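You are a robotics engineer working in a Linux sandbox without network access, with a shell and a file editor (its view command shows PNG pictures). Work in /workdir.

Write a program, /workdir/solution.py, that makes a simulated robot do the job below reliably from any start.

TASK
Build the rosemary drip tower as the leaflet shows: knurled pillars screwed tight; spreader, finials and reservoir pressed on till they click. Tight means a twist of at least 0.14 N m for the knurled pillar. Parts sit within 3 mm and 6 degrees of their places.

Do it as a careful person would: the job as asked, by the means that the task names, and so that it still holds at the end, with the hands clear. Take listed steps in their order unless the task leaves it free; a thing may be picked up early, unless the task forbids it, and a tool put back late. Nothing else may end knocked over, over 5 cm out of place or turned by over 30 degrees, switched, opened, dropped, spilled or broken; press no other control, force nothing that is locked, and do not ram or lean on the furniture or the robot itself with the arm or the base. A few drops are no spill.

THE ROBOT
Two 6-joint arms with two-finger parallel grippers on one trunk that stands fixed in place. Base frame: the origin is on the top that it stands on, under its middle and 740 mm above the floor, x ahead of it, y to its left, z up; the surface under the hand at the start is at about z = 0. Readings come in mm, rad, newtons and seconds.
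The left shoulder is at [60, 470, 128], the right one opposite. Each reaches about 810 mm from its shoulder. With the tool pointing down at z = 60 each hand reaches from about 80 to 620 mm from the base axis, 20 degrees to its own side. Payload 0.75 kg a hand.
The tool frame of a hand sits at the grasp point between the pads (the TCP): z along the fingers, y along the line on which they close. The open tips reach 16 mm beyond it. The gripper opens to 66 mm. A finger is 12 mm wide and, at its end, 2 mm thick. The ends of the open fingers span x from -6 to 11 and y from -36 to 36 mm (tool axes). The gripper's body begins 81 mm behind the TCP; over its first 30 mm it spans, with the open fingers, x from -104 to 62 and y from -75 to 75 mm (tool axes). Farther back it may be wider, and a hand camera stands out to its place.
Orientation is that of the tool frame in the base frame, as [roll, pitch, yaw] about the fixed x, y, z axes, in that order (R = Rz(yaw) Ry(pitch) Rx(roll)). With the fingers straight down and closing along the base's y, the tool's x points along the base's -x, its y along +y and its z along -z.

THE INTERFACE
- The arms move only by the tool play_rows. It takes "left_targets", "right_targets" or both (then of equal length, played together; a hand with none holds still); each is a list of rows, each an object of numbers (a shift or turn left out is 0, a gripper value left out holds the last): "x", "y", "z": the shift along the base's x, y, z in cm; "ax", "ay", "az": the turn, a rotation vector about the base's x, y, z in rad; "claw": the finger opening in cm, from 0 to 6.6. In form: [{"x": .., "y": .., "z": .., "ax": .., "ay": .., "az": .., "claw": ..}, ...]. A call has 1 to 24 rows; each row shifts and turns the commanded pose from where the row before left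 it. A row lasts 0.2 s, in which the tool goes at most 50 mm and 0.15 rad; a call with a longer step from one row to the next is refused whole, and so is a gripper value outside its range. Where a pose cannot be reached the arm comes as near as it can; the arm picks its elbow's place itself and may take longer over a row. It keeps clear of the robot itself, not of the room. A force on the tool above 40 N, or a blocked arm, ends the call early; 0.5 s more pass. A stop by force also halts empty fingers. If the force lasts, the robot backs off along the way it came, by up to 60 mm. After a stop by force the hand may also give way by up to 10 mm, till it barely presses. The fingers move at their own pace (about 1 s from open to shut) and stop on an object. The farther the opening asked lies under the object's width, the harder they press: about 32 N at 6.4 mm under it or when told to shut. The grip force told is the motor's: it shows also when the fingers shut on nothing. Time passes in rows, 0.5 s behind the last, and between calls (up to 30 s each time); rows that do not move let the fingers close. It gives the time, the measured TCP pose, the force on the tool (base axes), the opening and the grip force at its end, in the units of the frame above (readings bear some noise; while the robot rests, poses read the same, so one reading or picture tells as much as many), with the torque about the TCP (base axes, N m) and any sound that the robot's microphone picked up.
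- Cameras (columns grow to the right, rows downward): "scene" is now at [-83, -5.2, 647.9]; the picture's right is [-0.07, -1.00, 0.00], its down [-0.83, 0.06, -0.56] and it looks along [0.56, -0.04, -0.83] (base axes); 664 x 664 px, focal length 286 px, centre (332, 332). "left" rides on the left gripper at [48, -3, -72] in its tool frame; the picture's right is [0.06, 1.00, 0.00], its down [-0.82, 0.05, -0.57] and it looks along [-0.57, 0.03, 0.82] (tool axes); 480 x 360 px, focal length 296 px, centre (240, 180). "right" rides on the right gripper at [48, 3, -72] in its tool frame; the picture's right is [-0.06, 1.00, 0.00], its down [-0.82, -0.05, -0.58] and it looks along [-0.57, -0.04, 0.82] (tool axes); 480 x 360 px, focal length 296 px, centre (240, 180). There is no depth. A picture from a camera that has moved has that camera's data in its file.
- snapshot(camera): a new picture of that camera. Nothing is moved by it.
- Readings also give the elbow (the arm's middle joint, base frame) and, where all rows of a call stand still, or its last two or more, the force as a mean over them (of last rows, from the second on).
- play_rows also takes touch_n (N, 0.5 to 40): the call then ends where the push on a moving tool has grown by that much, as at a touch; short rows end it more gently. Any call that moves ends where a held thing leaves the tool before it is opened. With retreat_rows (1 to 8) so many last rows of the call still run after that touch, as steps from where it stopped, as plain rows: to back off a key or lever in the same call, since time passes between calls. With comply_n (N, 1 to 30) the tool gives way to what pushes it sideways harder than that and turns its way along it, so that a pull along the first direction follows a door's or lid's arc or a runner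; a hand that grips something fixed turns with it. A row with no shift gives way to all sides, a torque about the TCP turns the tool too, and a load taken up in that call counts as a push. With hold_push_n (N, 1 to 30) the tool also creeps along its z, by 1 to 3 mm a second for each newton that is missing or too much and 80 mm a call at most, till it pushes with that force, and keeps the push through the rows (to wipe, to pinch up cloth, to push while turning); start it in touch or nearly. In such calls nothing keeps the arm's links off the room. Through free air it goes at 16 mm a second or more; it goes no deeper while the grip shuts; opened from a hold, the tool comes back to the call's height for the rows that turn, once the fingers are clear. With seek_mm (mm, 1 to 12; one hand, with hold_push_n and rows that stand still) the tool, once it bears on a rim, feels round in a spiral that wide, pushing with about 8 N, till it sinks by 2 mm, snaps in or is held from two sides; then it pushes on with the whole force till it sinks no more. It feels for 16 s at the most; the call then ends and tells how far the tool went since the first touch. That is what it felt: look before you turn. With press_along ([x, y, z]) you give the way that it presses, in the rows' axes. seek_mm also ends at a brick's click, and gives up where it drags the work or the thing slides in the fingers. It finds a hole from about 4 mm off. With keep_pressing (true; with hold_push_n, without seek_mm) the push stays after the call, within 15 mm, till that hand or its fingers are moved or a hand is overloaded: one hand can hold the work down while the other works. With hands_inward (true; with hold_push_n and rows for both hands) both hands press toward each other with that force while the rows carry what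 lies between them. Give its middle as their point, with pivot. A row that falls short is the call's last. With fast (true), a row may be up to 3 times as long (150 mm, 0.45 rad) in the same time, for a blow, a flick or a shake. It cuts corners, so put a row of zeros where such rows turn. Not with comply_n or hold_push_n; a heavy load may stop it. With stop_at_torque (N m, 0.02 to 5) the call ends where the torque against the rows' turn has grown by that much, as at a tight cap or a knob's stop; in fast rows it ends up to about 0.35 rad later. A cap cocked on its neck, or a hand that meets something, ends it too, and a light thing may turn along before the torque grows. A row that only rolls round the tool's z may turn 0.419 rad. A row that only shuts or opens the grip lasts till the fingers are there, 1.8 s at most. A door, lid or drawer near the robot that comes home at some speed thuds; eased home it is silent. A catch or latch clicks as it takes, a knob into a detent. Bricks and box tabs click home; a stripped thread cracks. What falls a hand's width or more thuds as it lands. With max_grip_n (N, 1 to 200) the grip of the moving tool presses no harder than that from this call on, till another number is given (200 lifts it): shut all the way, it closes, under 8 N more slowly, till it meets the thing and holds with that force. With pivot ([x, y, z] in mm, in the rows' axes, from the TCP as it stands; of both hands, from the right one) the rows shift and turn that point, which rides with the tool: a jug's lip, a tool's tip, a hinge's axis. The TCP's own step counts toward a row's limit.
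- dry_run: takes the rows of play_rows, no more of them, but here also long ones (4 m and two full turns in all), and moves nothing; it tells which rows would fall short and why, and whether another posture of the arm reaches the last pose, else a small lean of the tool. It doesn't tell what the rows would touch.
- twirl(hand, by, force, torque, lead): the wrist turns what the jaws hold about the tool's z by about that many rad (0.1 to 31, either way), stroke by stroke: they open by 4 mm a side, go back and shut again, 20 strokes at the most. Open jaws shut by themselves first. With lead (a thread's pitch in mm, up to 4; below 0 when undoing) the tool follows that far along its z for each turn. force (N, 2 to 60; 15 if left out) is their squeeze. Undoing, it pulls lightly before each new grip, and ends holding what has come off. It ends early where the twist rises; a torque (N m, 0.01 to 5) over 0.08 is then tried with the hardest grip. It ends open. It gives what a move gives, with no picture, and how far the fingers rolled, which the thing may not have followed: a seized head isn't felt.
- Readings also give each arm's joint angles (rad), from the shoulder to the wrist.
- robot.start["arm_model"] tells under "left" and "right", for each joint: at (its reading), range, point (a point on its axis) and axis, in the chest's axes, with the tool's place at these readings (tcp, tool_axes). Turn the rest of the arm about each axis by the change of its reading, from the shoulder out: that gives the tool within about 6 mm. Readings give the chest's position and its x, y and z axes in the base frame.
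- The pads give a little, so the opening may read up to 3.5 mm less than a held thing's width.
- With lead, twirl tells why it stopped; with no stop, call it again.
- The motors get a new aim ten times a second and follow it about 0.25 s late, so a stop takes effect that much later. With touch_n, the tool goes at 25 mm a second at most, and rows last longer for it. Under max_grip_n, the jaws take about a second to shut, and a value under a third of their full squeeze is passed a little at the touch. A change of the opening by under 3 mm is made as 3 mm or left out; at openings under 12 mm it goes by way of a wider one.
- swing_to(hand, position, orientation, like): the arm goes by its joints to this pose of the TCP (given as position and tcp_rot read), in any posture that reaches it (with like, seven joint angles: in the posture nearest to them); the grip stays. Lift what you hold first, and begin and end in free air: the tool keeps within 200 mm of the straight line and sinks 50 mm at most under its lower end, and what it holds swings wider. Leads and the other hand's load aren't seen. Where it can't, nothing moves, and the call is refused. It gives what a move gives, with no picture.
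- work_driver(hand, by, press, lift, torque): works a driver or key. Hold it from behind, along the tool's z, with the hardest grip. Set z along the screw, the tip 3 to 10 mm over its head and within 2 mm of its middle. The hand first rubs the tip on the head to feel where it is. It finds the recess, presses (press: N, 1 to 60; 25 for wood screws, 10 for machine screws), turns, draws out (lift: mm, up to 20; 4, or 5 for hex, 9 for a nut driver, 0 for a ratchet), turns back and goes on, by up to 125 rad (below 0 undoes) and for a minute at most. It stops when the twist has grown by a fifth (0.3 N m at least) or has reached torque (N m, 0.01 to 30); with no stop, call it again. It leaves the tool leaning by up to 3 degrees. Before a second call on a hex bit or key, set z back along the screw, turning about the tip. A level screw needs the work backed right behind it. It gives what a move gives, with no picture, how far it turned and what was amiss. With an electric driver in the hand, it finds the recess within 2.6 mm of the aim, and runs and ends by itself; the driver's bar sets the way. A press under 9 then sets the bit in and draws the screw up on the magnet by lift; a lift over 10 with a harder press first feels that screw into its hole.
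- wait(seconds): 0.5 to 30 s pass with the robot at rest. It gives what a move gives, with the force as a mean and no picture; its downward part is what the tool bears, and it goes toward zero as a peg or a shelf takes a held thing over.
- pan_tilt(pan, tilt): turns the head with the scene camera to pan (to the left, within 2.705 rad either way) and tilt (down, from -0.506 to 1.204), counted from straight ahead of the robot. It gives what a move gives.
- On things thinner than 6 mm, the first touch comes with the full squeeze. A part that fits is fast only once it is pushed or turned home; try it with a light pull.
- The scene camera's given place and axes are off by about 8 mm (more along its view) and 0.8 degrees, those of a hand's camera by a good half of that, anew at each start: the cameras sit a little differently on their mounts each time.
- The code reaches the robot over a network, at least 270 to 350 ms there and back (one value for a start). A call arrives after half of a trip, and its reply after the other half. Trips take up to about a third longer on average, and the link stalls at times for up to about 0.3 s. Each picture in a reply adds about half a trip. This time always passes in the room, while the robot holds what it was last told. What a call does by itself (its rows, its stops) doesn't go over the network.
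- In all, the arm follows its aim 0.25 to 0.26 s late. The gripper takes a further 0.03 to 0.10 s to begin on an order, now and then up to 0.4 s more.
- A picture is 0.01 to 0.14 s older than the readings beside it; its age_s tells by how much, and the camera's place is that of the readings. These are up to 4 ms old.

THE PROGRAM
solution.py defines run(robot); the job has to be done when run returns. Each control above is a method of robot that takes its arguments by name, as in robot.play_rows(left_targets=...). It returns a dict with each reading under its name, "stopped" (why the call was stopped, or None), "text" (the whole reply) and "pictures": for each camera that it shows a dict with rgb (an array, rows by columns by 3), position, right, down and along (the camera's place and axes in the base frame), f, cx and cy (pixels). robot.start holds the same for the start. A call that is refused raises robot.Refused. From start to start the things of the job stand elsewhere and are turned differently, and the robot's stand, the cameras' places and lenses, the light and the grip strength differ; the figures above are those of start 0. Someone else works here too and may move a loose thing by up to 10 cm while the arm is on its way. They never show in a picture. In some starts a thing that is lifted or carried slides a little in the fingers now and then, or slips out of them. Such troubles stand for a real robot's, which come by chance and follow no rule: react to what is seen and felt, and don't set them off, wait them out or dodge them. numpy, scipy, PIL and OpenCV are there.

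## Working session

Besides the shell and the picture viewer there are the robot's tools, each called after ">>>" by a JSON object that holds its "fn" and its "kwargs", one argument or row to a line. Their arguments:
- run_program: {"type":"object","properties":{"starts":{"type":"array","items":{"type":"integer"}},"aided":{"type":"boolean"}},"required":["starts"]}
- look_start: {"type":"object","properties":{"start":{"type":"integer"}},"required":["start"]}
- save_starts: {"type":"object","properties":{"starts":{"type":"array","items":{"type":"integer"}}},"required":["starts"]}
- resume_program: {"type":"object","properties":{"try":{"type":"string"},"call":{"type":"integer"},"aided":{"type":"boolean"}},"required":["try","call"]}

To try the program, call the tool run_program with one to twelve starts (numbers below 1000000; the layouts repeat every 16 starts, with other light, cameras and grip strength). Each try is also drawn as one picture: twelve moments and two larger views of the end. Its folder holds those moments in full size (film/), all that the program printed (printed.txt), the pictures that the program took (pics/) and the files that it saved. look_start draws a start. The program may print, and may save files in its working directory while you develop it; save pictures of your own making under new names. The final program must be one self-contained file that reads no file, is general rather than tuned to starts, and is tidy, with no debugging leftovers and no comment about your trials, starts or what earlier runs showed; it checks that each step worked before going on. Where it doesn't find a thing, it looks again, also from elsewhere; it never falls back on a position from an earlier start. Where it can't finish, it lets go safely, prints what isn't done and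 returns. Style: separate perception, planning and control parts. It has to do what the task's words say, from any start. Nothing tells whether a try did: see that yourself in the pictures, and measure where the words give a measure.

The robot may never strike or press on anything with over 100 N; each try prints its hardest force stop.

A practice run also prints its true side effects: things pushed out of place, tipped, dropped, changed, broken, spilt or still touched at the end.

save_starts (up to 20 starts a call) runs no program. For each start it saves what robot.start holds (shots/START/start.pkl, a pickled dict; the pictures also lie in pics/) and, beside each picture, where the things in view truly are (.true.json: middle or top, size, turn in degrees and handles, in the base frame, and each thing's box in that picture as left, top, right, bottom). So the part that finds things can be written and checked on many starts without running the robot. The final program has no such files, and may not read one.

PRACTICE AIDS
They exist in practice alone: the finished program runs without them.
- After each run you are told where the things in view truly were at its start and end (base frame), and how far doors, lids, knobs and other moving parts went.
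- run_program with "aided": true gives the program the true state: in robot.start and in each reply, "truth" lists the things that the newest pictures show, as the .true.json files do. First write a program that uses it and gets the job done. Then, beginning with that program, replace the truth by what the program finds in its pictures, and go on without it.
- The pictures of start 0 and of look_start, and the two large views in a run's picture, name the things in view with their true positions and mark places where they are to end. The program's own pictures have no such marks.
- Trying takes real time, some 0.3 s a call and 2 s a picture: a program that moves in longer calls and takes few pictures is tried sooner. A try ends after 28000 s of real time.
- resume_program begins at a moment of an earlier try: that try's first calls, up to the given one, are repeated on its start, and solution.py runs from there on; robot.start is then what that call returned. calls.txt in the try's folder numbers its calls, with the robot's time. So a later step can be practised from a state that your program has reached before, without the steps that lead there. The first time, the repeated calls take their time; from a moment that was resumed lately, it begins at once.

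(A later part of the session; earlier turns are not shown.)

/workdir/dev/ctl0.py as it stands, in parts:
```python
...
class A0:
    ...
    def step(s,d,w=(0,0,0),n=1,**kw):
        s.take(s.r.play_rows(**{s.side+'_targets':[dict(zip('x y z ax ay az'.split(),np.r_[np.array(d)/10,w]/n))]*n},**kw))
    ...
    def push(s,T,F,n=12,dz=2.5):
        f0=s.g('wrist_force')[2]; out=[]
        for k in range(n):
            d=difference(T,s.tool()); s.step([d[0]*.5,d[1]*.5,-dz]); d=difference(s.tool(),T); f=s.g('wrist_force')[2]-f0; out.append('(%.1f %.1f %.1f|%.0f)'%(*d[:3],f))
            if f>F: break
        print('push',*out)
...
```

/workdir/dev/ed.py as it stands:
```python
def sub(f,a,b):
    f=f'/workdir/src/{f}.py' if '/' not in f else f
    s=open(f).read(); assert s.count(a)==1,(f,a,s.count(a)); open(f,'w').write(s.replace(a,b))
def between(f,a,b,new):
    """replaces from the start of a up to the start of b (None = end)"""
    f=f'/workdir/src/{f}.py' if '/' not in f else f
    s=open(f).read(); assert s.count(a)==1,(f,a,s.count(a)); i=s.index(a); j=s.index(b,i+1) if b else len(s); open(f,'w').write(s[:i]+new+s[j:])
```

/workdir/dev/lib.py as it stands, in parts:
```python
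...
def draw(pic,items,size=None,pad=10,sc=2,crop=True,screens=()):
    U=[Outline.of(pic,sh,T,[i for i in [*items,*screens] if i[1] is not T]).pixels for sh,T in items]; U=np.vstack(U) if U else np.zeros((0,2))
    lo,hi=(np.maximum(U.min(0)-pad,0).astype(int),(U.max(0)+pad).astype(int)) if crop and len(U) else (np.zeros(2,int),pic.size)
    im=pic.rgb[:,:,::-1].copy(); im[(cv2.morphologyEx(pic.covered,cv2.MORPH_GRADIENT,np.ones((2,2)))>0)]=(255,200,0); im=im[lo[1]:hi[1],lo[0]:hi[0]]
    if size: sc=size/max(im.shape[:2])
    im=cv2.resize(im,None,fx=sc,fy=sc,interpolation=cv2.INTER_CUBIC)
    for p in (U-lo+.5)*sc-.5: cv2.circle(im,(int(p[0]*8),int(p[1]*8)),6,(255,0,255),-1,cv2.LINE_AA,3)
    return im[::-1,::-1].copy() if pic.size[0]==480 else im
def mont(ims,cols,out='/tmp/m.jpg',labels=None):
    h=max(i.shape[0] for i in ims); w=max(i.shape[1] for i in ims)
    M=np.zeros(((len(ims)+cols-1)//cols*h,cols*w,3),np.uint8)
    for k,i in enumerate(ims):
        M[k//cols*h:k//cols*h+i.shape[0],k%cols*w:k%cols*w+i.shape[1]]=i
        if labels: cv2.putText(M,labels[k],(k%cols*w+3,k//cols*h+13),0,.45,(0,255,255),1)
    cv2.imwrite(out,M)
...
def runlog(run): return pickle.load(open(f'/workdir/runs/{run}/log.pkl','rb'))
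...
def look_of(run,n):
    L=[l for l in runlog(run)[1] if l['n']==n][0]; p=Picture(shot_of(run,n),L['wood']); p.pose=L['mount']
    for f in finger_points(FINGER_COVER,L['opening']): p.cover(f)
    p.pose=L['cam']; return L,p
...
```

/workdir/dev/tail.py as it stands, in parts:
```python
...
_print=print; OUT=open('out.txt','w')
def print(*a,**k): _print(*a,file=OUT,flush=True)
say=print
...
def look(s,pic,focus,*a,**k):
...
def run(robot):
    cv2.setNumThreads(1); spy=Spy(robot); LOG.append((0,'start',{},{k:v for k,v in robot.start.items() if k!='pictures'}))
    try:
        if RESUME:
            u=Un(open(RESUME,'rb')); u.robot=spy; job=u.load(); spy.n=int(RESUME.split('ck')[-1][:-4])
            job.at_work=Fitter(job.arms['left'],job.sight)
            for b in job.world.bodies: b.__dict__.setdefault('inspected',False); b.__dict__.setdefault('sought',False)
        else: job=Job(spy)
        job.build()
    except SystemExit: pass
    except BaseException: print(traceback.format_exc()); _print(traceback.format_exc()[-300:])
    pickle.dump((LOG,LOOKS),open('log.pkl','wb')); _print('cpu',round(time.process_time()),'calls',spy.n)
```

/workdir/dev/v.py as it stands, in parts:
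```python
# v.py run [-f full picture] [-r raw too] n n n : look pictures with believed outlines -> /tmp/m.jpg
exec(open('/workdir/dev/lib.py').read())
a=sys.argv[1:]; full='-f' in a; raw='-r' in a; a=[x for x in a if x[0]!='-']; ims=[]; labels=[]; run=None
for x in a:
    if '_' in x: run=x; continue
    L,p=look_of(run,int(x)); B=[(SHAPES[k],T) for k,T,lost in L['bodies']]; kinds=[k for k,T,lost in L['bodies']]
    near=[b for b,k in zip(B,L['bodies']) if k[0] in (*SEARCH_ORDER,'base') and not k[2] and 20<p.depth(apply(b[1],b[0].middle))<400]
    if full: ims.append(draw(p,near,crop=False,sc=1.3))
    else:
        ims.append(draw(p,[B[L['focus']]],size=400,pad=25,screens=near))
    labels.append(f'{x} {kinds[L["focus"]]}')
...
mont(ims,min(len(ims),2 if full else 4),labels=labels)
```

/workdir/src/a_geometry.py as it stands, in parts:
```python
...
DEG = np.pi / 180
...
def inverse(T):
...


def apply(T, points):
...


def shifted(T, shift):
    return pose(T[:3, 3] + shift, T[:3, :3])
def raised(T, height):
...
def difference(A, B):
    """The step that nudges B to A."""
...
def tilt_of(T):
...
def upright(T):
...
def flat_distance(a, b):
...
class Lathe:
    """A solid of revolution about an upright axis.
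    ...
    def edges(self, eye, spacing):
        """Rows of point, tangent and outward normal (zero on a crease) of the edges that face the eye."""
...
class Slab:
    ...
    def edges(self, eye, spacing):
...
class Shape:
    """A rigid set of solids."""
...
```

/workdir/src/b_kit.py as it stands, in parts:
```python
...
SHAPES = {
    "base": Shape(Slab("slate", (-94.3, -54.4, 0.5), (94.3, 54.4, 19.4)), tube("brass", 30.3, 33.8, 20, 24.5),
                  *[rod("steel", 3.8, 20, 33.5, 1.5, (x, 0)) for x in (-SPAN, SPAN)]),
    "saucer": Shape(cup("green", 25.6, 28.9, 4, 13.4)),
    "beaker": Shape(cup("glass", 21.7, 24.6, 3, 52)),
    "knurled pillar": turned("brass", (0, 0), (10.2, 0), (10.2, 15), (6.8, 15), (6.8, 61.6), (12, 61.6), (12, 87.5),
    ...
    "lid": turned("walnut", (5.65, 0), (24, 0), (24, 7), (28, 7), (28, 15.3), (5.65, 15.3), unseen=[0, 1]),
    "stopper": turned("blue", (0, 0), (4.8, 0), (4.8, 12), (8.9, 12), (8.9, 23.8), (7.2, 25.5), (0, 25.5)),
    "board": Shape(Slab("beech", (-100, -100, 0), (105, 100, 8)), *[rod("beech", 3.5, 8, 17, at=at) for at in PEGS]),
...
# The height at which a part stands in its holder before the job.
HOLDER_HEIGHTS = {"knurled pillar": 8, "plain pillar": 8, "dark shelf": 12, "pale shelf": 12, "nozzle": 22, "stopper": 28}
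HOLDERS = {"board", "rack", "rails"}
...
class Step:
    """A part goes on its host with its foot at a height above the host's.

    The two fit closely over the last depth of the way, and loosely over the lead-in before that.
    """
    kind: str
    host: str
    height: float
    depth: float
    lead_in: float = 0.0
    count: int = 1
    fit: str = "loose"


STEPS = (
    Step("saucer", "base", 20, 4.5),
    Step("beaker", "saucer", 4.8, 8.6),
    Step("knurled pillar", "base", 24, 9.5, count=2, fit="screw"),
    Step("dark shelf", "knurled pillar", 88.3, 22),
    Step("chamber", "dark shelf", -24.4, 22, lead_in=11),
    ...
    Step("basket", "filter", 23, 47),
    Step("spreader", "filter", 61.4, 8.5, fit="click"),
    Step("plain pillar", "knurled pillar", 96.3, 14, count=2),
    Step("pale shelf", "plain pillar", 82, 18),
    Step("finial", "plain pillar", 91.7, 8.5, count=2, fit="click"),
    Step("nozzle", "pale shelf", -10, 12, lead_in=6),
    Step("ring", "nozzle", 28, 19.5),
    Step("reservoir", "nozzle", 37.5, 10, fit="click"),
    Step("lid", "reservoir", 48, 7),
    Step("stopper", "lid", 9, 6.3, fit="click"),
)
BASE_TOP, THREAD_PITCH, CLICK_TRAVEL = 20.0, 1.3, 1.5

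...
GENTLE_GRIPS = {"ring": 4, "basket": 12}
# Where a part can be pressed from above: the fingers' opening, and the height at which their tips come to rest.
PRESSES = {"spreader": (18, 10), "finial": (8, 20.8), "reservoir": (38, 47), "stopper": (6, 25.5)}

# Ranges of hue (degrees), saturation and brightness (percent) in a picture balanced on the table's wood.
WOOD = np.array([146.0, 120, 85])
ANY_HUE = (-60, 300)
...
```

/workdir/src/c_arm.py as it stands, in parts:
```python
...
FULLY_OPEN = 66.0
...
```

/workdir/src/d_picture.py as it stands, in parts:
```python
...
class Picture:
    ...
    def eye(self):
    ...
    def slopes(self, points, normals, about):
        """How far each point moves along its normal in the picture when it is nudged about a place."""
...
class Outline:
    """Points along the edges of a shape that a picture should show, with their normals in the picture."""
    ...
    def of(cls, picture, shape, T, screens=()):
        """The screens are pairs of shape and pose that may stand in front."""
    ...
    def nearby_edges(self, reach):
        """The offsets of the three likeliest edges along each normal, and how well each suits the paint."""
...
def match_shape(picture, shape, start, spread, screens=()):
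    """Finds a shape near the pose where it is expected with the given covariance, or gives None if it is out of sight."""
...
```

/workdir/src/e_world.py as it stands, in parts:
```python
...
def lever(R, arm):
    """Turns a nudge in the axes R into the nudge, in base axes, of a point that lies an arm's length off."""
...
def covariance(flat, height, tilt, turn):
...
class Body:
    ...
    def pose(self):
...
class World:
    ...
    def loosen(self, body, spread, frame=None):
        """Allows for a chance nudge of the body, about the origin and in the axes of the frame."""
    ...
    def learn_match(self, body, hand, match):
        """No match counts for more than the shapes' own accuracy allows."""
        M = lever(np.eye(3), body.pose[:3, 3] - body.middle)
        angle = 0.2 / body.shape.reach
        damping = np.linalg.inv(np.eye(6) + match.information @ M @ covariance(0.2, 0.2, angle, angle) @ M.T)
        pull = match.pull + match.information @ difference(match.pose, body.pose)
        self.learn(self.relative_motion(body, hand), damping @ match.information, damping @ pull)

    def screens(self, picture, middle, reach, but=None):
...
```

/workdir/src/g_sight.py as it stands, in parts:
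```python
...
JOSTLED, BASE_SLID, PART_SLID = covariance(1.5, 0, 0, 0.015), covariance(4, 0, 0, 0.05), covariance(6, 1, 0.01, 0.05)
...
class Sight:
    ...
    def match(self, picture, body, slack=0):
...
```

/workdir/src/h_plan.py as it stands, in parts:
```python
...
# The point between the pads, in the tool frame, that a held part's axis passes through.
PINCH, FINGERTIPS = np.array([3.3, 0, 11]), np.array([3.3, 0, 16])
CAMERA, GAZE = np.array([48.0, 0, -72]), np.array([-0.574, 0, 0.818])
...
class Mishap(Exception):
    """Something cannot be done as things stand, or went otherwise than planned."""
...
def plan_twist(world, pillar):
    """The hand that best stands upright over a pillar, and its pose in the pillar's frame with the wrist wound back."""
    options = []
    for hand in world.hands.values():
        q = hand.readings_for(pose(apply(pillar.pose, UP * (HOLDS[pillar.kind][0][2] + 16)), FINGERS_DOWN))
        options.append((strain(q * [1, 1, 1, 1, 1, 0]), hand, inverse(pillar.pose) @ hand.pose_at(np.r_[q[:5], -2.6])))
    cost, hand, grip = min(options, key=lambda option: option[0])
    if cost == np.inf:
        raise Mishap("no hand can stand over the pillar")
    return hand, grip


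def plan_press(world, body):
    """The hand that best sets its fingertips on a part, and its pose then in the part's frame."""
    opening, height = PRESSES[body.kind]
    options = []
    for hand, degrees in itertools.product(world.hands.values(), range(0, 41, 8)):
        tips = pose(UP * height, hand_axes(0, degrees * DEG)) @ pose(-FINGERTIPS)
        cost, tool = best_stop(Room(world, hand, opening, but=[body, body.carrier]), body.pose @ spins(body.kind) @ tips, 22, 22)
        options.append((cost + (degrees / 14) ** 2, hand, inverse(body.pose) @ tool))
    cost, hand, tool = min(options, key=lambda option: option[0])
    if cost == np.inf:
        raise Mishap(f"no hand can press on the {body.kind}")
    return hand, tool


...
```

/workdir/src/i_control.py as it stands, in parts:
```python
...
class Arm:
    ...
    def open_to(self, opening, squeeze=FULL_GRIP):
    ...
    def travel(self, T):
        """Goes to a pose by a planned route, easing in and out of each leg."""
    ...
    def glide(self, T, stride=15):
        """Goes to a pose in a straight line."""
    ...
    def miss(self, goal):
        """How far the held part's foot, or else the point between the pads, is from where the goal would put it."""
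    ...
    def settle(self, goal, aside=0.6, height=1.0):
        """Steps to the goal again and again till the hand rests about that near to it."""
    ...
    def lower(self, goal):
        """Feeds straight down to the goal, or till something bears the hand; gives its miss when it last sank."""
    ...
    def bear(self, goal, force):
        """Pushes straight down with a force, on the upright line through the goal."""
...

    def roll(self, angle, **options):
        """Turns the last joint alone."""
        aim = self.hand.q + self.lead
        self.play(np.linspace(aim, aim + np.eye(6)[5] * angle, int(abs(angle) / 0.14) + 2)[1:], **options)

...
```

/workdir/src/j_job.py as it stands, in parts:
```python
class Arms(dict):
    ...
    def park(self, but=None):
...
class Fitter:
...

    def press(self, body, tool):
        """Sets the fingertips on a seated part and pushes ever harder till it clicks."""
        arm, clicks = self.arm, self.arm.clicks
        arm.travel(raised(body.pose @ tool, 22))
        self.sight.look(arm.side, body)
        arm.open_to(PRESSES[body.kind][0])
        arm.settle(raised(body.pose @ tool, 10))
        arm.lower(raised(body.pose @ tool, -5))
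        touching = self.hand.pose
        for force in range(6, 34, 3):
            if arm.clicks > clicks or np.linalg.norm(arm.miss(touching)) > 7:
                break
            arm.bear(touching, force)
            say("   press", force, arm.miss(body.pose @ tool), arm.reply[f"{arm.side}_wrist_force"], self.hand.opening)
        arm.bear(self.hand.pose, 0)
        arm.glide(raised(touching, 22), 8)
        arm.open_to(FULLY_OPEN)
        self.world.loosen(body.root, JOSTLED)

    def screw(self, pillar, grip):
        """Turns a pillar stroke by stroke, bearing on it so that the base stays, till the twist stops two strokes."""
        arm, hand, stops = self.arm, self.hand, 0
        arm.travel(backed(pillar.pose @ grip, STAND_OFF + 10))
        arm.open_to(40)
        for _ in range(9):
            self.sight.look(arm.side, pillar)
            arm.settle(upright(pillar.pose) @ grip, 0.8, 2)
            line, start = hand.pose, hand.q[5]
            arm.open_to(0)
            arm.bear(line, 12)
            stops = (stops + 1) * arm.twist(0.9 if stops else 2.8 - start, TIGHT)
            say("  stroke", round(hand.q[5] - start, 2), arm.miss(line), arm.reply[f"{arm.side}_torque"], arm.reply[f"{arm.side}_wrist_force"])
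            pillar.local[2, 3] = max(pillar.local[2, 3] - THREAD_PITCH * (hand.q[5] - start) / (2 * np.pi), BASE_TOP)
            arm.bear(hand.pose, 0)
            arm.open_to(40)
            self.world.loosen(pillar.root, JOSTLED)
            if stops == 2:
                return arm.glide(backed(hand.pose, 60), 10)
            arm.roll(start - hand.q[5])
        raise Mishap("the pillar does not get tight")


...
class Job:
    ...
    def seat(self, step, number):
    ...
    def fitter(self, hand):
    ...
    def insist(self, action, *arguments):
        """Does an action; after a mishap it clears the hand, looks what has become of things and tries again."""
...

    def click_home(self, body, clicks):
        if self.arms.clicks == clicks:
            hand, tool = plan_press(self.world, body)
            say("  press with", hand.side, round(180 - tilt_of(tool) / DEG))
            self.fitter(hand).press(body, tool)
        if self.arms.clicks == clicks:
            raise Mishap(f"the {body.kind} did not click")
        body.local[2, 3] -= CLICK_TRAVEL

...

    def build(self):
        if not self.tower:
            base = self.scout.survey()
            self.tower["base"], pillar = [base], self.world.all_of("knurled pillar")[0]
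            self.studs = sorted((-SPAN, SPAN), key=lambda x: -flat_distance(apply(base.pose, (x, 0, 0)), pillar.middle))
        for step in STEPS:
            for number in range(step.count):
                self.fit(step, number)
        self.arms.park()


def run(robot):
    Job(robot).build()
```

```bash
cd /workdir && cut -c1-200 runs/021_start0/out.txt | head -48; python3 - <<'E'
exec(open('/workdir/dev/lib.py').read())
LOG,_=runlog('021_start0')
for n,name,kw,o in LOG:
    if o.get('truth'):
        print(n,[(t['name'][-7:],t['centre'],t['tilt']) for t in o['truth'] if t['name'] in ('vent stopper','reservoir lid','drip nozzle','pale shelf')])
E
```

```text
== stopper 0 call 995 cpu 0
stopper right 24 cost 9.9 True
    look 998 0.77/0.79 err [-1.4 -1.5 -0.4] tilt 0/0 z 28.0 
    look 1000 0.77/0.78 err [-1.3 -1.5 -0.5] tilt 0/0 z 28.0 
  width 16.7 17.8 [0.7 0.4 1.3] 32.2
    look 1008 0.60/0.65 err [ 0.3 -1.2 -1. ] tilt 4/0 z 61.0 
  place cost 2.1 [ 1.2  0.2  1.   0.1  1.6 -0.2]
    look 1010 0.49/0.65 err [ 0.3  2.3 -1.4] tilt 0/4 z 315.0 res19 lid81
    look 1013 0.48/0.66 err [ 0.5  2.3 -1.6] tilt 0/4 z 295.0 res48 lid79
      lower 0.4,0.8,8.5 0.1,0.3,7.2 -0.2,0.3,5.0 -0.6,-0.3,3.5 -0.1,0.8,1.3 -0.4,-0.2,0.4 -0.4,-0.2,0.4 -0.4,-0.1,0.4 -0.1,-0.1,0.4 -1.0,-1.8,-0.3
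    tap [0. 0.] [-1.  -1.8 -0.3]
    look 1030 0.77/0.83 err [-0.6  1.6 -0.8] tilt 0/4 z 281.0 pal33 res58 lid79
  seated [ 0.  -0.   0.3] 0.1
  press with right 16
    look 1032 0.79/0.84 err [-0.7  1.5 -0.6] tilt 0/4 z 281.0 res45 lid81
      lower -0.5,-0.0,15.5 1.1,-0.6,14.7 0.9,-0.8,13.7 -0.0,-0.5,12.5 0.1,-1.0,10.3 0.3,0.1,7.4 -0.6,-0.1,7.2 -0.2,-0.3,7.1 -0.8,-1.6,6.8 -0.5,-1.1,6.7 -0.4,-0.7,6.8 -0.1,-1.4,6.6 -0.3,-1.6,6.6
   press 6 [-0.5 -3.1 -0.3] [-3.2, -7.3, 0.6] 5.1
   press 9 [ 0.2 -4.  -1.7] [3.9, 8.7, 20.5] 5.1
   press 12 [ 0.3 -4.2 -1.9] [2.2, 3.5, 18.0] 5.1
   press 15 [-0.7 -5.1 -1.9] [-1.3, -0.4, 16.4] 5.1
   press 18 [-0.8 -5.2 -2.1] [2.0, 6.0, 24.3] 5.1
   press 21 [-1.5 -6.4 -2.8] [-3.2, -6.5, 15.9] 5.1
   press 24 [-1.6 -6.4 -3. ] [2.2, 6.1, 31.6] 5.1
   press 27 [-1.4 -6.7 -3.3] [-0.5, 1.3, 30.7] 5.1
Trying again: the stopper did not click.
  press with right 16
    look 1070 0.32/0.83 err [-0.7  2.5  2.4] tilt 0/12 z 276.0 res38 lid84
      lower 0.6,1.0,11.7 1.4,0.9,7.7 0.7,1.0,3.6 0.1,-0.1,3.3 0.2,-0.2,3.4 0.0,-0.1,3.3 0.0,-0.2,3.3
   press 6 [ 0.1 -0.4 -1.8] [0.5, 0.8, 9.8] 6.8
   press 9 [-0.5 -0.8 -1.8] [4.9, 9.8, 22.5] 6.8
   press 12 [-0.8 -2.1 -1.9] [-1.4, -3.0, 12.8] 6.8
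   press 15 [-0.4 -1.7 -2.1] [0.4, 2.9, 20.5] 6.8
   press 18 [-0.7 -2.4 -2.4] [-1.0, -0.8, 19.3] 6.8
   press 21 [-1.  -2.6 -4.2] [-1.5, -1.1, 22.3] 6.8
   ! 1093 [('stopped', 'stopped in row 2 (right hand): the force on the tool passed its limit at 40 N (the readings are from after the stop); the commanded pose is now the measured one')]
Trying again: stopped in row 2 (right hand): the force on the tool passed its limit at 40 N (the readings are from after the stop); the commanded pose is now the measured one.
  press with right 16
    look 1099 0.25/0.82 err [-0.7  1.7  5.4] tilt 0/0 z 275.0 res52 lid81
      lower -0.2,0.1,14.7 0.1,0.7,13.4 0.6,0.4,11.8 0.5,0.1,11.8 0.0,0.4,10.3 0.1,0.3,10.2 -0.1,0.1,8.4 1.3,0.6,7.0 1.2,0.5,7.2 1.2,1.0,5.9 1.1,0.8,6.4 1.2,0.6,4.1 0.7,0.6,4.0 0.4,0.9,2.5 0.1,0.5,2.7 
   press 6 [-0.9 -1.3 -4.4] [3.1, 6.8, 13.5] 5.4
   press 9 [-0.7 -1.4 -4.5] [4.6, 9.0, 18.2] 5.4
   press 12 [-1.6 -2.9 -4.6] [-3.2, -5.8, 8.0] 5.4
   press 15 [-1.5 -2.6 -4.7] [0.4, 2.2, 19.3] 5.4
   press 18 [-1.5 -2.9 -4.8] [1.5, 4.6, 23.3] 5.4
   press 21 [-1.8 -3.5 -4.8] [-1.8, -1.6, 20.1] 5.4
   press 24 [-1.8 -3.5 -4.8] [5.2, 12.6, 37.6] 5.4
   press 27 [-2.4 -4.4 -4.8] [-0.7, -0.4, 27.9] 5.4
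   ! 1137 [('stopped', 'stopped in row 2 (right hand): the force on the tool passed its limit at 40 N (the readings are from after the stop); the commanded pose is now the measured one')]
0 [('e shelf', [237.0, -35.0, 202.0], 0), (' nozzle', [236.0, -36.0, 212.0], 0), ('oir lid', [236.0, -36.0, 280.0], 0), ('stopper', [451.0, -376.0, 41.0], 0)]
998 [('e shelf', [237.0, -35.0, 202.0], 0), (' nozzle', [236.0, -36.0, 212.0], 0), ('oir lid', [236.0, -36.0, 280.0], 0), ('stopper', [451.0, -376.0, 41.0], 0)]
1000 [('e shelf', [237.0, -35.0, 202.0], 0), (' nozzle', [236.0, -36.0, 212.0], 0), ('oir lid', [236.0, -36.0, 280.0], 0), ('stopper', [451.0, -376.0, 41.0], 0)]
1008 [('e shelf', [237.0, -35.0, 202.0], 0), (' nozzle', [236.0, -36.0, 212.0], 0), ('oir lid', [236.0, -36.0, 280.0], 0), ('stopper', [450.0, -377.0, 74.0], 0)]
1010 [('e shelf', [237.0, -35.0, 202.0], 0), (' nozzle', [236.0, -36.0, 212.0], 0), ('oir lid', [236.0, -36.0, 280.0], 0), ('stopper', [236.0, -37.0, 328.0], 4)]
1013 [('e shelf', [237.0, -35.0, 202.0], 0), (' nozzle', [236.0, -36.0, 212.0], 0), ('oir lid', [236.0, -36.0, 280.0], 0), ('stopper', [235.0, -37.0, 308.0], 4)]
1030 [('e shelf', [237.0, -35.0, 202.0], 0), (' nozzle', [236.0, -36.0, 212.0], 0), ('oir lid', [235.0, -37.0, 280.0], 0), ('stopper', [236.0, -37.0, 294.0], 4)]
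1032 [('e shelf', [237.0, -35.0, 202.0], 0), (' nozzle', [236.0, -36.0, 212.0], 0), ('oir lid', [235.0, -37.0, 280.0], 0), ('stopper', [236.0, -37.0, 294.0], 4)]
1070 [('e shelf', [237.0, -35.0, 202.0], 0), (' nozzle', [237.0, -36.0, 212.0], 0), ('oir lid', [236.0, -36.0, 280.0], 0), ('stopper', [236.0, -38.0, 291.0], 12)]
1099 [('e shelf', [237.0, -36.0, 202.0], 0), (' nozzle', [237.0, -37.0, 212.0], 0), ('oir lid', [236.0, -37.0, 280.0], 0), ('stopper', [236.0, -37.0, 288.0], 0)]
1143 [('e shelf', [237.0, -37.0, 202.0], 0), (' nozzle', [236.0, -38.0, 212.0], 0), ('oir lid', [236.0, -37.0, 280.0], 0), ('stopper', [236.0, -38.0, 288.0], 0)]
1167 [('e shelf', [237.0, -37.0, 202.0], 0), (' nozzle', [236.0, -38.0, 212.0], 0), ('oir lid', [235.0, -38.0, 280.0], 0), ('stopper', [235.0, -39.0, 288.0], 0)]
1197 [('e shelf', [237.0, -37.0, 202.0], 0), (' nozzle', [236.0, -38.0, 212.0], 0), ('oir lid', [235.0, -39.0, 280.0], 0), ('stopper', [235.0, -39.0, 288.0], 0)]
1226 [('e shelf', [237.0, -37.0, 202.0], 0), (' nozzle', [236.0, -38.0, 212.0], 0), ('oir lid', [235.0, -38.0, 280.0], 0), ('stopper', [235.0, -39.0, 288.0], 0)]
1251 [('e shelf', [237.0, -37.0, 202.0], 0), (' nozzle', [236.0, -38.0, 212.0], 0), ('oir lid', [235.0, -38.0, 280.0], 0), ('stopper', [235.0, -39.0, 288.0], 0)]
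```

```bash
cd /workdir; cat dev/b7.py; python3 - <<'E'
exec(open('/workdir/dev/lib.py').read())
LOG,_=runlog('021_start0')
for t in LOG[0][3]['truth']: print(t)
E
```

```text
from lib import *
from scipy.spatial import cKDTree
W=World()
for k,(e,m) in pickle.load(open('/tmp/h0.pkl','rb')).items(): h=W.hands[k]; e[1]=0; h.correct(e.ravel()); h.mount=m
V=[]
for run in ('003','011','004'):
    for e in pickle.load(open(f'runs/{run}_start0/log.pkl','rb')):
        if e['pic']['rgb'].shape[1]!=480 or run=='004' and e['tag'][:3]!='cal': continue
        h=W.hands[e['side']]; p=Picture(e['pic'],wood_colour(e['pic']['rgb'],WOOD)); p.pose=h.mount
        for poly in finger_points(FINGER_COVER,e['read'][h.side+'_width']): p.cover(poly)
        p.pose=h.pose_at(joints_for(h.side,readpose(e['read'],h.side)))@h.mount; p.tag=run+e['tag']; V.append(p)
V0,B=pickle.load(open('/tmp/v0.pkl','rb')); V+=V0
B+=[('reservoir',pose([357,-205,0])),('spreader',pose([176,286,0])),('knurled pillar',pose([438,216,8])),('ring',pose([256.5,148,6.3],rot_y(-.39)))]
RACK=(Shape(Slab('beech',(-115,-30,0),(85,30,40))),pose([451,-316,0],rot_z(-np.pi/2)))
def dims(kind,build,x0,far=300,its=5,sig=1.5,prior=covariance(1,.7,.003,.004),**fixed):
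    T0=dict(B[::-1])[kind]; names=list(x0); x=dict(x0,**fixed); n=len(names); scr=[(SHAPES[k],T) for k,T in B if T is not T0 and flat_distance(T[:,3],T0[:,3])<220]+[RACK]
    if kind in('reservoir','spreader','ring'):
        M=[match_shape(p,build(**x),T0,covariance(4,.3 if kind!='ring' else 1,.003 if kind!='ring' else .1,0),scr) for p in V if p.depth(T0[:3,3])<far]
        T0=nudged(T0,np.median([difference(m.pose,T0) for m in M if m and m.share>.7],0)); print(T0[:3,3],T0[:3,2])
    for it in range(its):
        sh=build(**x); pert=[build(**{**x,k:x[k]+.05}) for k in names]; H=np.eye(n)/sig**2; g=-np.array([x[k]-x0[k] for k in names])/sig**2; used=[]
        for p in V:
            if not 50<p.depth(T0[:3,3])<far or kind=='saucer' and p.tag[:3]=='011': continue
            m=match_shape(p,sh,T0,prior,scr)
            if not m or m.share<.5 or m.support<.3: continue
            T=m.pose; used.append((p,T,m)); o=Outline.of(p,sh,T,scr); wd=1.6 if it<2 else .9; off,me=o.nearby_edges(wd*2.5); w=me*np.exp(-(off/wd)**2/2); w/=w.sum(1,keepdims=True)+.2; Wt=w.sum(1)/3; d=(w*off).sum(1)/np.maximum(w.sum(1),1e-9)
            J=p.slopes(o.points,o.normals,T[:3,3]); eye=apply(inverse(T),p.eye); E=apply(inverse(T),o.points); D=[]
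            for s2 in [sh]+pert:
                E2=np.vstack([s.edges(eye,.15) for s in s2.solids]); j=cKDTree(E2[:,:3]).query(E)[1]; dd=E2[j,:3]-E; dd[np.linalg.norm(dd,axis=1)>.4]=0; D.append((J[:,:3]*(dd@T[:3,:3].T)).sum(1)/.05)
            D=(np.array(D[1:])-D[0]).T; A=J.T*Wt@J+np.linalg.inv(prior); Bm=J.T*Wt@D; K=np.linalg.solve(A,Bm)
            H+=D.T*Wt@D-Bm.T@K; g+=D.T@(Wt*d)-K.T@(J.T@(Wt*d)-np.linalg.solve(prior,difference(T,T0)))
        for k,d_ in zip(names,np.linalg.solve(H,g)): x[k]+=d_
    print(kind,len(used),'sup %.2f'%np.mean([u[2].support for u in used]),np.mean([difference(u[1],T0)[:3] for u in used],0),' '.join(f'{k}={x[k]:.2f}'+('?' if s>.3 else '') for k,s in zip(names,np.sqrt(np.diag(np.linalg.inv(H))))))
    used.sort(key=lambda u:u[0].depth(T0[:3,3])/u[2].share**2); IM.extend(draw(p,[(build(**x),T)],size=300,screens=scr) for p,T,m in used[:2])
IM=[]
L=lambda pa,o,u=():Shape(Lathe(pa,o,unseen=u))
JOBS=dict(
 saucer=lambda:dims('saucer',lambda a,b,h:Shape(cup('green',a,b,4,h)),dict(a=25.8,b=29,h=14)),
 beaker=lambda:dims('beaker',lambda a,b,h:Shape(cup('glass',a,b,3,h)),dict(a=22,b=24.5,h=52)),
 knurled=lambda:dims('knurled pillar',lambda a,b,c,d,e,f,g,k,p,h:L('brass',[(0,0),(a,0),(a,b),(c,b),(c,d),(e,d),(e,f-1),(k,f),(p,f),(p,h-g),(p-g,h),(0,h)]),dict(a=10,b=14,c=6,d=62,e=12,f=89,g=1,k=11,p=4,h=110)),
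 chamber=lambda:dims('chamber',lambda t,a,b,c,d,e,h:L('glass',[(0,0),(t,0),(b-2,a),(b,a),(b,c),(d,c),(d,h),(e,h),(e,32),(16.5,32),(16.5,10),(0,10)],[2,4,8,9,10]),dict(t=3,a=7,b=19,c=29,d=26,e=23.5,h=62)),
 filter=lambda:dims('filter',lambda a,b,c,g,h:L('steel',[(0,0),(a,0),(a,b),(c,b),(c,h-g),(c-g,h),(0,h)]),dict(a=15.5,b=5,c=4,g=1,h=70)),
 basket=lambda:dims('basket',lambda a,b,h:Shape(tube('leaf',a,b,0,h)),dict(a=5,b=21.5,h=37)),
 spreader=lambda:dims('spreader',lambda a,b,h:Shape(tube('mesh',a,b,0,h)),dict(a=4.5,b=18.5,h=10)),
 ring=lambda:dims('ring',lambda a,b,h:Shape(tube('red',a,b,0,h)),dict(a=8,b=16,h=8)),
 plain=lambda:dims('plain pillar',lambda a,b,c,g,h:Shape(rod('black',a,0,b),rod('brass',c,b,h,g)),dict(a=9,b=82,c=4,g=1,h=100)),
 reservoir=lambda:dims('reservoir',lambda a,b,c,d,h:Shape(tube('brass',7.5,a,0,b),Lathe('glass',[(7.5,b),(c,b),(c,h),(d,h),(d,b+3),(7.5,b+3)],unseen=[0,4,5])),dict(a=18,b=11,c=27.5,d=25,h=57)),
 lid=lambda:dims('lid',lambda a,b,c,d,h:L('walnut',[(a,0),(b,0),(b,c),(d,c),(d,h),(a,h)],[0]),dict(a=5.5,b=24,c=7,d=28,h=15)),
 nozzle=lambda:dims('nozzle',lambda a,b,c,d,g,h:L('brass',[(0,0),(7,8),(7,a),(b,a),(b,c),(d,c),(d,h-g),(d-g,h),(0,h)]),dict(a=18,b=17.5,c=28,d=7,g=1,h=47)),
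 stopper=lambda:dims('stopper',lambda a,b,g,h:L('blue',[(0,0),(5,0),(5,a),(b,a),(b,h-g),(b-g,h),(0,h)]),dict(a=12,b=9,g=1.5,h=25)),
 finial=lambda:dims('finial',lambda a,b,h:L('brass',[(0,0),(a,0),*[(a*np.cos(t),b+(h-b)*np.sin(t)) for t in np.arange(6)*15*DEG],(0,h)]),dict(a=9.5,b=12.5,h=22)),
 dark=lambda:dims('dark shelf',lambda a,b,c,d,s,h:Shape(Slab('walnut',(-a,-b,0),(a,b,h),[(0,0,c),(-s,0,d),(s,0,d)])),dict(a=85,b=28,c=20,d=5,s=68,h=8)),
 pale=lambda:dims('pale shelf',lambda a,b,c,d,s,h:Shape(Slab('maple',(-a,-b,0),(a,b,h),[(0,0,c),(-s,0,d),(s,0,d)])),dict(a=85,b=28,c=8,d=5,s=68,h=8),far=340),
 base=lambda:dims('base',lambda a,b,h,c,d,e,r,t,s:Shape(Slab('slate',(-a,-b,0),(a,b,h)),tube('brass',c,d,20,e),*[rod('steel',r,20,t,1.5,(x,0)) for x in(-s,s)]),dict(a=94,b=54,h=19.9,c=30.2,d=33.7,e=24.4,r=3.8,t=33.8,s=68),far=240,its=3))
if __name__=='__main__':
    for k in sys.argv[2:]: JOBS[k]()
    mont(IM,6,sys.argv[1])
{'name': 'tower base', 'centre': [236.0, -36.0, 17.0], 'size': [190.0, 110.0, 33.0], 'yaw': 91.0, 'tilt': 0, 'foot_top_z': [0.0, 33.0]}
{'name': 'drip saucer', 'centre': [237.0, -35.0, 27.0], 'size': [58.0, 58.0, 14.0], 'yaw': -50.0, 'tilt': 0, 'foot_top_z': [20.0, 34.0]}
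{'name': 'beaker', 'centre': [237.0, -35.0, 51.0], 'size': [49.0, 49.0, 52.0], 'yaw': 1.0, 'tilt': 0, 'foot_top_z': [25.0, 77.0]}
{'name': 'plain pillar', 'centre': [235.0, 32.0, 166.0], 'size': [18.0, 18.0, 100.0], 'yaw': -121.0, 'tilt': 0, 'foot_top_z': [116.0, 216.0]}
{'name': 'plain pillar', 'centre': [238.0, -104.0, 166.0], 'size': [18.0, 18.0, 100.0], 'yaw': -122.0, 'tilt': 0, 'foot_top_z': [116.0, 216.0]}
{'name': 'dark shelf', 'centre': [237.0, -35.0, 112.0], 'size': [170.0, 56.0, 8.0], 'yaw': -89.0, 'tilt': 0, 'foot_top_z': [108.0, 116.0]}
{'name': 'pale shelf', 'centre': [237.0, -35.0, 202.0], 'size': [170.0, 56.0, 8.0], 'yaw': -89.0, 'tilt': 0, 'foot_top_z': [198.0, 206.0]}
{'name': 'herb chamber', 'centre': [238.0, -35.0, 115.0], 'size': [52.0, 52.0, 62.0], 'yaw': -87.0, 'tilt': 0, 'foot_top_z': [84.0, 146.0]}
{'name': 'rosemary basket', 'centre': [238.0, -34.0, 139.0], 'size': [43.0, 43.0, 37.0], 'yaw': 29.0, 'tilt': 0, 'foot_top_z': [120.0, 158.0]}
{'name': 'drip nozzle', 'centre': [236.0, -36.0, 212.0], 'size': [36.0, 36.0, 47.0], 'yaw': -45.0, 'tilt': 0, 'foot_top_z': [188.0, 235.0]}
{'name': 'sealing ring', 'centre': [236.0, -36.0, 220.0], 'size': [32.0, 30.0, 8.0], 'yaw': 105.0, 'tilt': 0, 'foot_top_z': [216.0, 224.0]}
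{'name': 'reservoir lid', 'centre': [236.0, -36.0, 280.0], 'size': [56.0, 55.0, 15.0], 'yaw': -102.0, 'tilt': 0, 'foot_top_z': [272.0, 287.0]}
{'name': 'vent stopper', 'centre': [451.0, -376.0, 41.0], 'size': [18.0, 18.0, 25.0], 'yaw': -90.0, 'tilt': 0, 'foot_top_z': [28.0, 53.0]}
{'name': 'knurled pillar', 'centre': [238.0, -104.0, 75.0], 'size': [25.0, 25.0, 110.0], 'yaw': -138.0, 'tilt': 0, 'foot_top_z': [20.0, 130.0]}
{'name': 'finial', 'centre': [238.0, -104.0, 217.0], 'size': [19.0, 19.0, 22.0], 'yaw': 54.0, 'tilt': 0, 'foot_top_z': [206.0, 228.0]}
{'name': 'knurled pillar', 'centre': [235.0, 32.0, 75.0], 'size': [25.0, 25.0, 110.0], 'yaw': -132.0, 'tilt': 0, 'foot_top_z': [20.0, 130.0]}
```

```bash
cd /workdir && cat > dev/dims.py <<'E'
# refine dimensions on logged looks: dims(build, x0, [(run,n,tilt_sd)], **fixed)
exec(open('/workdir/dev/lib.py').read())
from scipy.spatial import cKDTree
def dims(build,x0,looks,its=6,sig=1.5,**fixed):
    names=list(x0); x=dict(x0,**fixed); n=len(names); V=[]
    for run,k,sd in looks:
        L,p=look_of(run,k); T0=L['bodies'][L['focus']][1]; sh=build(**x)
        if sd<.02: T0=upright(T0@pose(sh.middle))@pose(-sh.middle)
        V.append((p,T0,covariance(2,2,sd,.01),[(SHAPES[a],T) for i,(a,T,lost) in enumerate(L['bodies']) if i!=L['focus'] and not lost and flat_distance(T[:,3],T0[:,3])<150]))
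    for it in range(its):
        sh=build(**x); pert=[build(**{**x,k:x[k]+.05}) for k in names]; H=np.eye(n)/sig**2; g=-np.array([x[k]-x0[k] for k in names])/sig**2; used=[]
        for p,T0,prior,scr in V:
            m=match_shape(p,sh,T0,prior,scr)
            if not m or m.support<.3: continue
            T=m.pose; used.append((p,T,m,scr,difference(T,T0))); o=Outline.of(p,sh,T,scr); wd=1.6 if it<2 else .9; off,me=o.nearby_edges(wd*2.5); w=me*np.exp(-(off/wd)**2/2); w/=w.sum(1,keepdims=True)+.2; Wt=w.sum(1)/3; d=(w*off).sum(1)/np.maximum(w.sum(1),1e-9)
            J=p.slopes(o.points,o.normals,T[:3,3]); eye=apply(inverse(T),p.eye); E=apply(inverse(T),o.points); D=[]
            for s2 in [sh]+pert:
                E2=np.vstack([s.edges(eye,.15) for s in s2.solids]); j=cKDTree(E2[:,:3]).query(E)[1]; dd=E2[j,:3]-E; dd[np.linalg.norm(dd,axis=1)>.4]=0; D.append((J[:,:3]*(dd@T[:3,:3].T)).sum(1)/.05)
            D=(np.array(D[1:])-D[0]).T; A=J.T*Wt@J+np.linalg.inv(prior); Bm=J.T*Wt@D; K=np.linalg.solve(A,Bm)
            H+=D.T*Wt@D-Bm.T@K; g+=D.T@(Wt*d)-K.T@(J.T@(Wt*d)-np.linalg.solve(prior,difference(T,T0)))
        for k,d_ in zip(names,np.linalg.solve(H,g)): x[k]+=d_
    print(len(used),' '.join(f'{k}={x[k]:.2f}+-{s:.2f}' for k,s in zip(names,np.sqrt(np.diag(np.linalg.inv(H))))))
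    for u in used: print('  %.2f'%u[2].support,u[4][:3],u[4][3:]/DEG)
    mont([draw(p,[(build(**x),T)],size=330,screens=scr) for p,T,m,scr,_ in used],4)
L=lambda pa,o,u=():Shape(Lathe(pa,o,unseen=u))
E
python3 - <<'E'
exec(open('/workdir/dev/dims.py').read())
B=lambda r,a,b,g,k,h:L('blue',[(0,0),(r,0),(r,a),(b,a),(b,h-g),(b-k,h),(0,h)])
dims(B,dict(r=4.8,a=12,g=1.7,k=1.7,h=25.3),[('020_start0',998,.005),('020_start0',1000,.005),('020_start0',1008,.015),('021_start0',1008,.01),('021_start0',1010,.08),('021_start0',1013,.08),('020_start0',1010,.08),('021_start0',1099,.005)],b=9)
E
```

```text
8 r=4.56+-0.12 a=11.32+-0.32 g=2.09+-0.49 k=1.55+-0.45 h=24.69+-0.45
  0.84 [ 0.91  0.13 -0.43] [ 0.02  0.01 -0.  ]
  0.81 [ 0.83 -0.1  -0.15] [-0.01  0.    0.  ]
  0.62 [ 0.12 -0.11  0.33] [-0.37 -0.43  0.  ]
  0.63 [ 0.27 -0.1   0.23] [-0.23 -0.33 -0.  ]
  0.53 [-0.11 -0.62  0.32] [-3.41  0.77  0.  ]
  0.51 [-0.18 -0.98  0.55] [-3.86  0.6   0.  ]
  0.42 [ 0.04 -0.77  0.59] [-2.88 -0.23 -0.  ]
  0.85 [-0.44 -1.09 -4.3 ] [ 0.01 -0.01 -0.  ]
```

View /tmp/m.jpg

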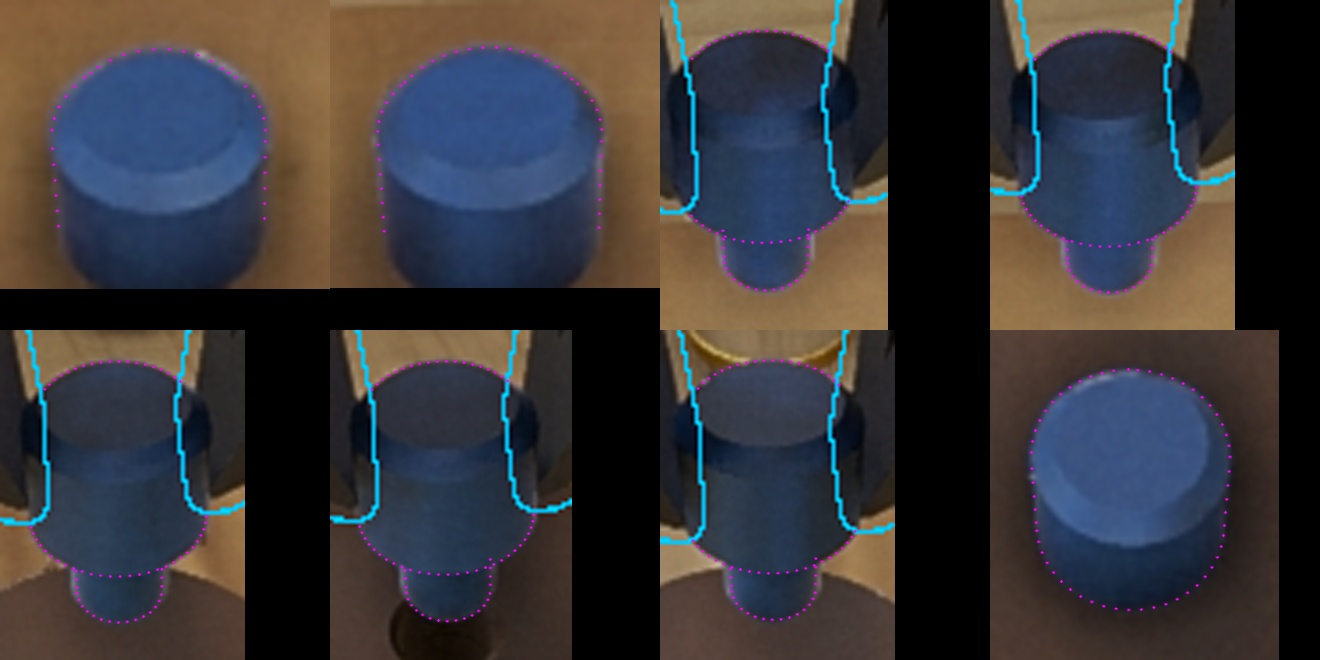

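```bash
cd /workdir && python3 dev/v.py 020_start0 861 867 873 888
```

```text
(no output)
```

View /tmp/m.jpg

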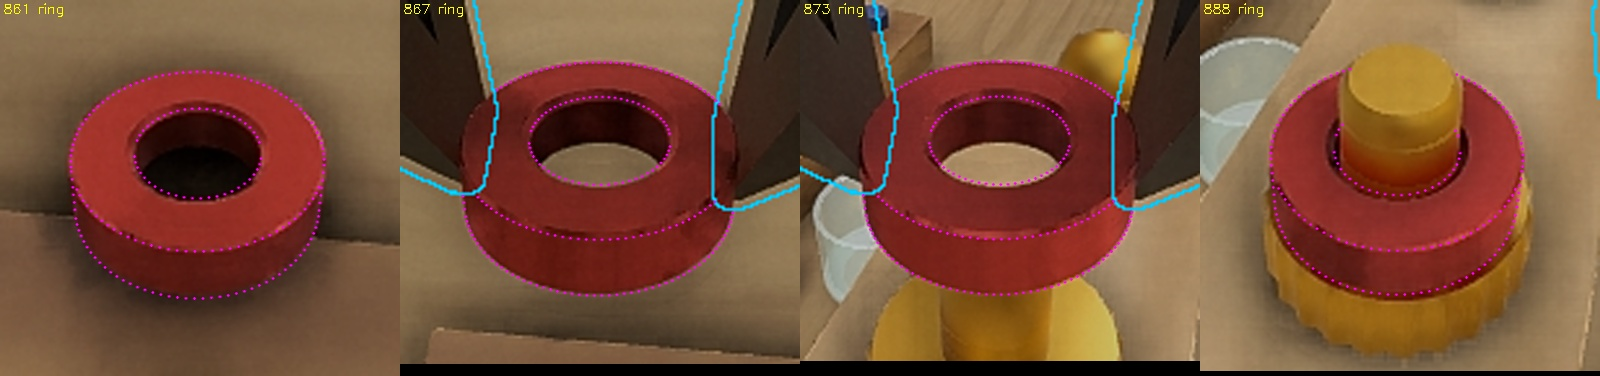

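```bash
cd /workdir/dev && cat > /tmp/e.py <<'E'
from ed import *
sub('b_kit','(0, 0), (4.8, 0), (4.8, 12), (8.9, 12), (8.9, 23.8), (7.2, 25.5), (0, 25.5)','(0, 0), (4.5, 0), (4.7, 11.5), (9, 11.5), (9, 22.8), (7.4, 24.9), (0, 24.9)')
sub('b_kit','"stopper": 28}','"stopper": 28.4}')
sub('b_kit','''before that.
    """''','''before that.
    A part that is screwed, clicked or pushed home then goes on by its travel.
    """''')
sub('b_kit','''    fit: str = "loose"
''','''    fit: str = "loose"
    travel: float = 0.0
''')
sub('b_kit','count=2, fit="screw")','count=2, fit="screw", travel=4)')
sub('b_kit','61.4, 8.5, fit="click")','61.4, 8.5, fit="click", travel=1.5)')
sub('b_kit','count=2, fit="click")','count=2, fit="click", travel=1.5)')
sub('b_kit','37.5, 10, fit="click")','37.3, 10, fit="click", travel=1.5)')
sub('b_kit','Step("stopper", "lid", 9, 6.3, fit="click")','Step("stopper", "lid", 9.3, 6, fit="push", travel=5.5)')
sub('b_kit','BASE_TOP, THREAD_PITCH, CLICK_TRAVEL = 20.0, 1.3, 1.5','BASE_TOP, THREAD_PITCH = 20.0, 1.3')
between('b_kit','# Where a part can be pressed','\n# Ranges of hue','''# Where a part can be pressed from above: the fingers' opening, the height at which their tips come to rest,
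# and the place across the tips (the tool's x) that bears.
PRESSES = {"spreader": (18, 10, 6), "finial": (8, 20.8, 3.3), "reservoir": (38, 46.5, 3.3), "stopper": (6, 24.9, 7.5)}
''')
sub('h_plan','''PINCH, FINGERTIPS = np.array([3.3, 0, 11]), np.array([3.3, 0, 16])''','''PINCH, FINGERTIPS = np.array([3.3, 0, 11]), 16.0''')
sub('h_plan','opening, height = PRESSES[body.kind]','opening, height, across = PRESSES[body.kind]')
sub('h_plan','@ pose(-FINGERTIPS)','@ pose((-across, 0, -FINGERTIPS))')
sub('h_plan','[0][2] + 16)','[0][2] + FINGERTIPS)')
between('e_world','        M = lever(np.eye(3), body.pose[:3, 3] - body.middle)\n        angle','        pull = match.pull','''        M = lever(np.eye(3), body.pose[:3, 3] - body.middle)
        share = 0.3 / body.shape.reach
        farther = np.r_[body.middle - (hand.pose @ hand.mount)[:3, 3], 0, 0, 0] * share
        misfit = covariance(0.2, 0.2, share, share) + np.outer(farther, farther)
        damping = np.linalg.inv(np.eye(6) + match.information @ M @ misfit @ M.T)
''')
sub('i_control','''    def roll(self, angle''','''    def push(self, line, forces):
        """Bears down with one force after the other, and steers back to the line where the work sways aside."""
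        aim = line
        for force in forces:
            self.bear(aim, force)
            aim = shifted(aim, -0.7 * self.miss(line) * [1, 1, 0])
            yield force

    def roll(self, angle''')
between('j_job','    def press(self, body, tool):','    def screw(self','''    def press(self, body, tool, travel):
        """Pushes a part with the fingertips ever harder till it clicks or has gone that far; tells how far it went."""
        arm, clicks = self.arm, self.arm.clicks
        arm.travel(raised(body.pose @ tool, 22))
        self.sight.look(arm.side, body)
        arm.open_to(PRESSES[body.kind][0])
        line = upright(body.pose) @ tool
        arm.settle(raised(line, 7))
        line = shifted(line, arm.lower(raised(line, -travel)) * [1, 1, 0])
        for force in arm.push(line, range(6, 34, 3)):
            say("   press", force, arm.miss(line), arm.reply[f"{arm.side}_wrist_force"], self.hand.opening)
            x, y, z = arm.miss(line)
            if arm.clicks > clicks or -z > travel or np.hypot(x, y) > 6:
                break
        arm.bear(line, 0)
        arm.glide(raised(line, 22), 8)
        arm.open_to(FULLY_OPEN)
        self.world.loosen(body.root, JOSTLED)
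        return -z

''')
between('j_job','    def click_home(self, body, clicks):','    def build(self):','''    def press_home(self, body, step, clicks):
        if self.arms.clicks == clicks:
            hand, tool = plan_press(self.world, body)
            say("  press with", hand.side, round(180 - tilt_of(tool) / DEG))
            sunk = self.fitter(hand).press(body, tool, step.travel + (5 if step.fit == "click" else 0.8))
            if self.arms.clicks == clicks and (step.fit == "click" or sunk < step.travel - 1):
                raise Mishap(f"the {body.kind} did not go home")
        body.local[2, 3] -= step.travel

    def screw_home(self, pillar):
        hand, grip = plan_twist(self.world, pillar)
        self.fitter(hand).screw(pillar, grip)

    def fit(self, step, number):
        clicks = self.arms.clicks
        body = self.insist(self.bring, self.seat(step, number), [])
        if step.fit == "screw":
            self.insist(self.screw_home, body)
        elif step.travel:
            self.insist(self.press_home, body, step, clicks)
        self.tower.setdefault(step.kind, []).append(body)

''')
between('j_job','''                self.fit(step, number)
        self.arms.park()''',None,'''                self.fit(step, number)

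    def stand_down(self):
        """Leaves both hands empty and clear of the tower."""
        for action in (self.at_work.withdraw, self.arms.park):
            try:
                action()
            except Mishap as trouble:
                print(f"While standing down: {trouble}.")

    def do(self):
        try:
            self.build()
            self.insist(self.arms.park)
            print("The tower is built.")
        except Mishap as trouble:
            self.stand_down()
            missing = [step.kind for step in STEPS if len(self.tower.get(step.kind, ())) < step.count]
            print(f"Giving up: {trouble}. Not fitted: {', '.join(missing) or 'nothing'}.")


def run(robot):
    Job(robot).do()
''')
sub('/workdir/dev/tail.py','job.build()','job.do()')
sub('/workdir/dev/tail.py',"            for b in job.world.bodies: b.__dict__.setdefault('inspected',False); b.__dict__.setdefault('sought',False)\n","")
sub('/workdir/dev/tail.py',"_print('cpu',round(time.process_time()),'calls',spy.n)","_print('cpu',round(time.process_time()),'calls',spy.n,open('out.txt').read().splitlines()[-1][:150])")
E
PYTHONPATH=. python3 /tmp/e.py && cd .. && KEEP=0 ./mk; df -h /workdir | tail -1; du -sh runs
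```

```text
/dev/vda        252G  2.9G   79G   4% /
1.1G	runs
```

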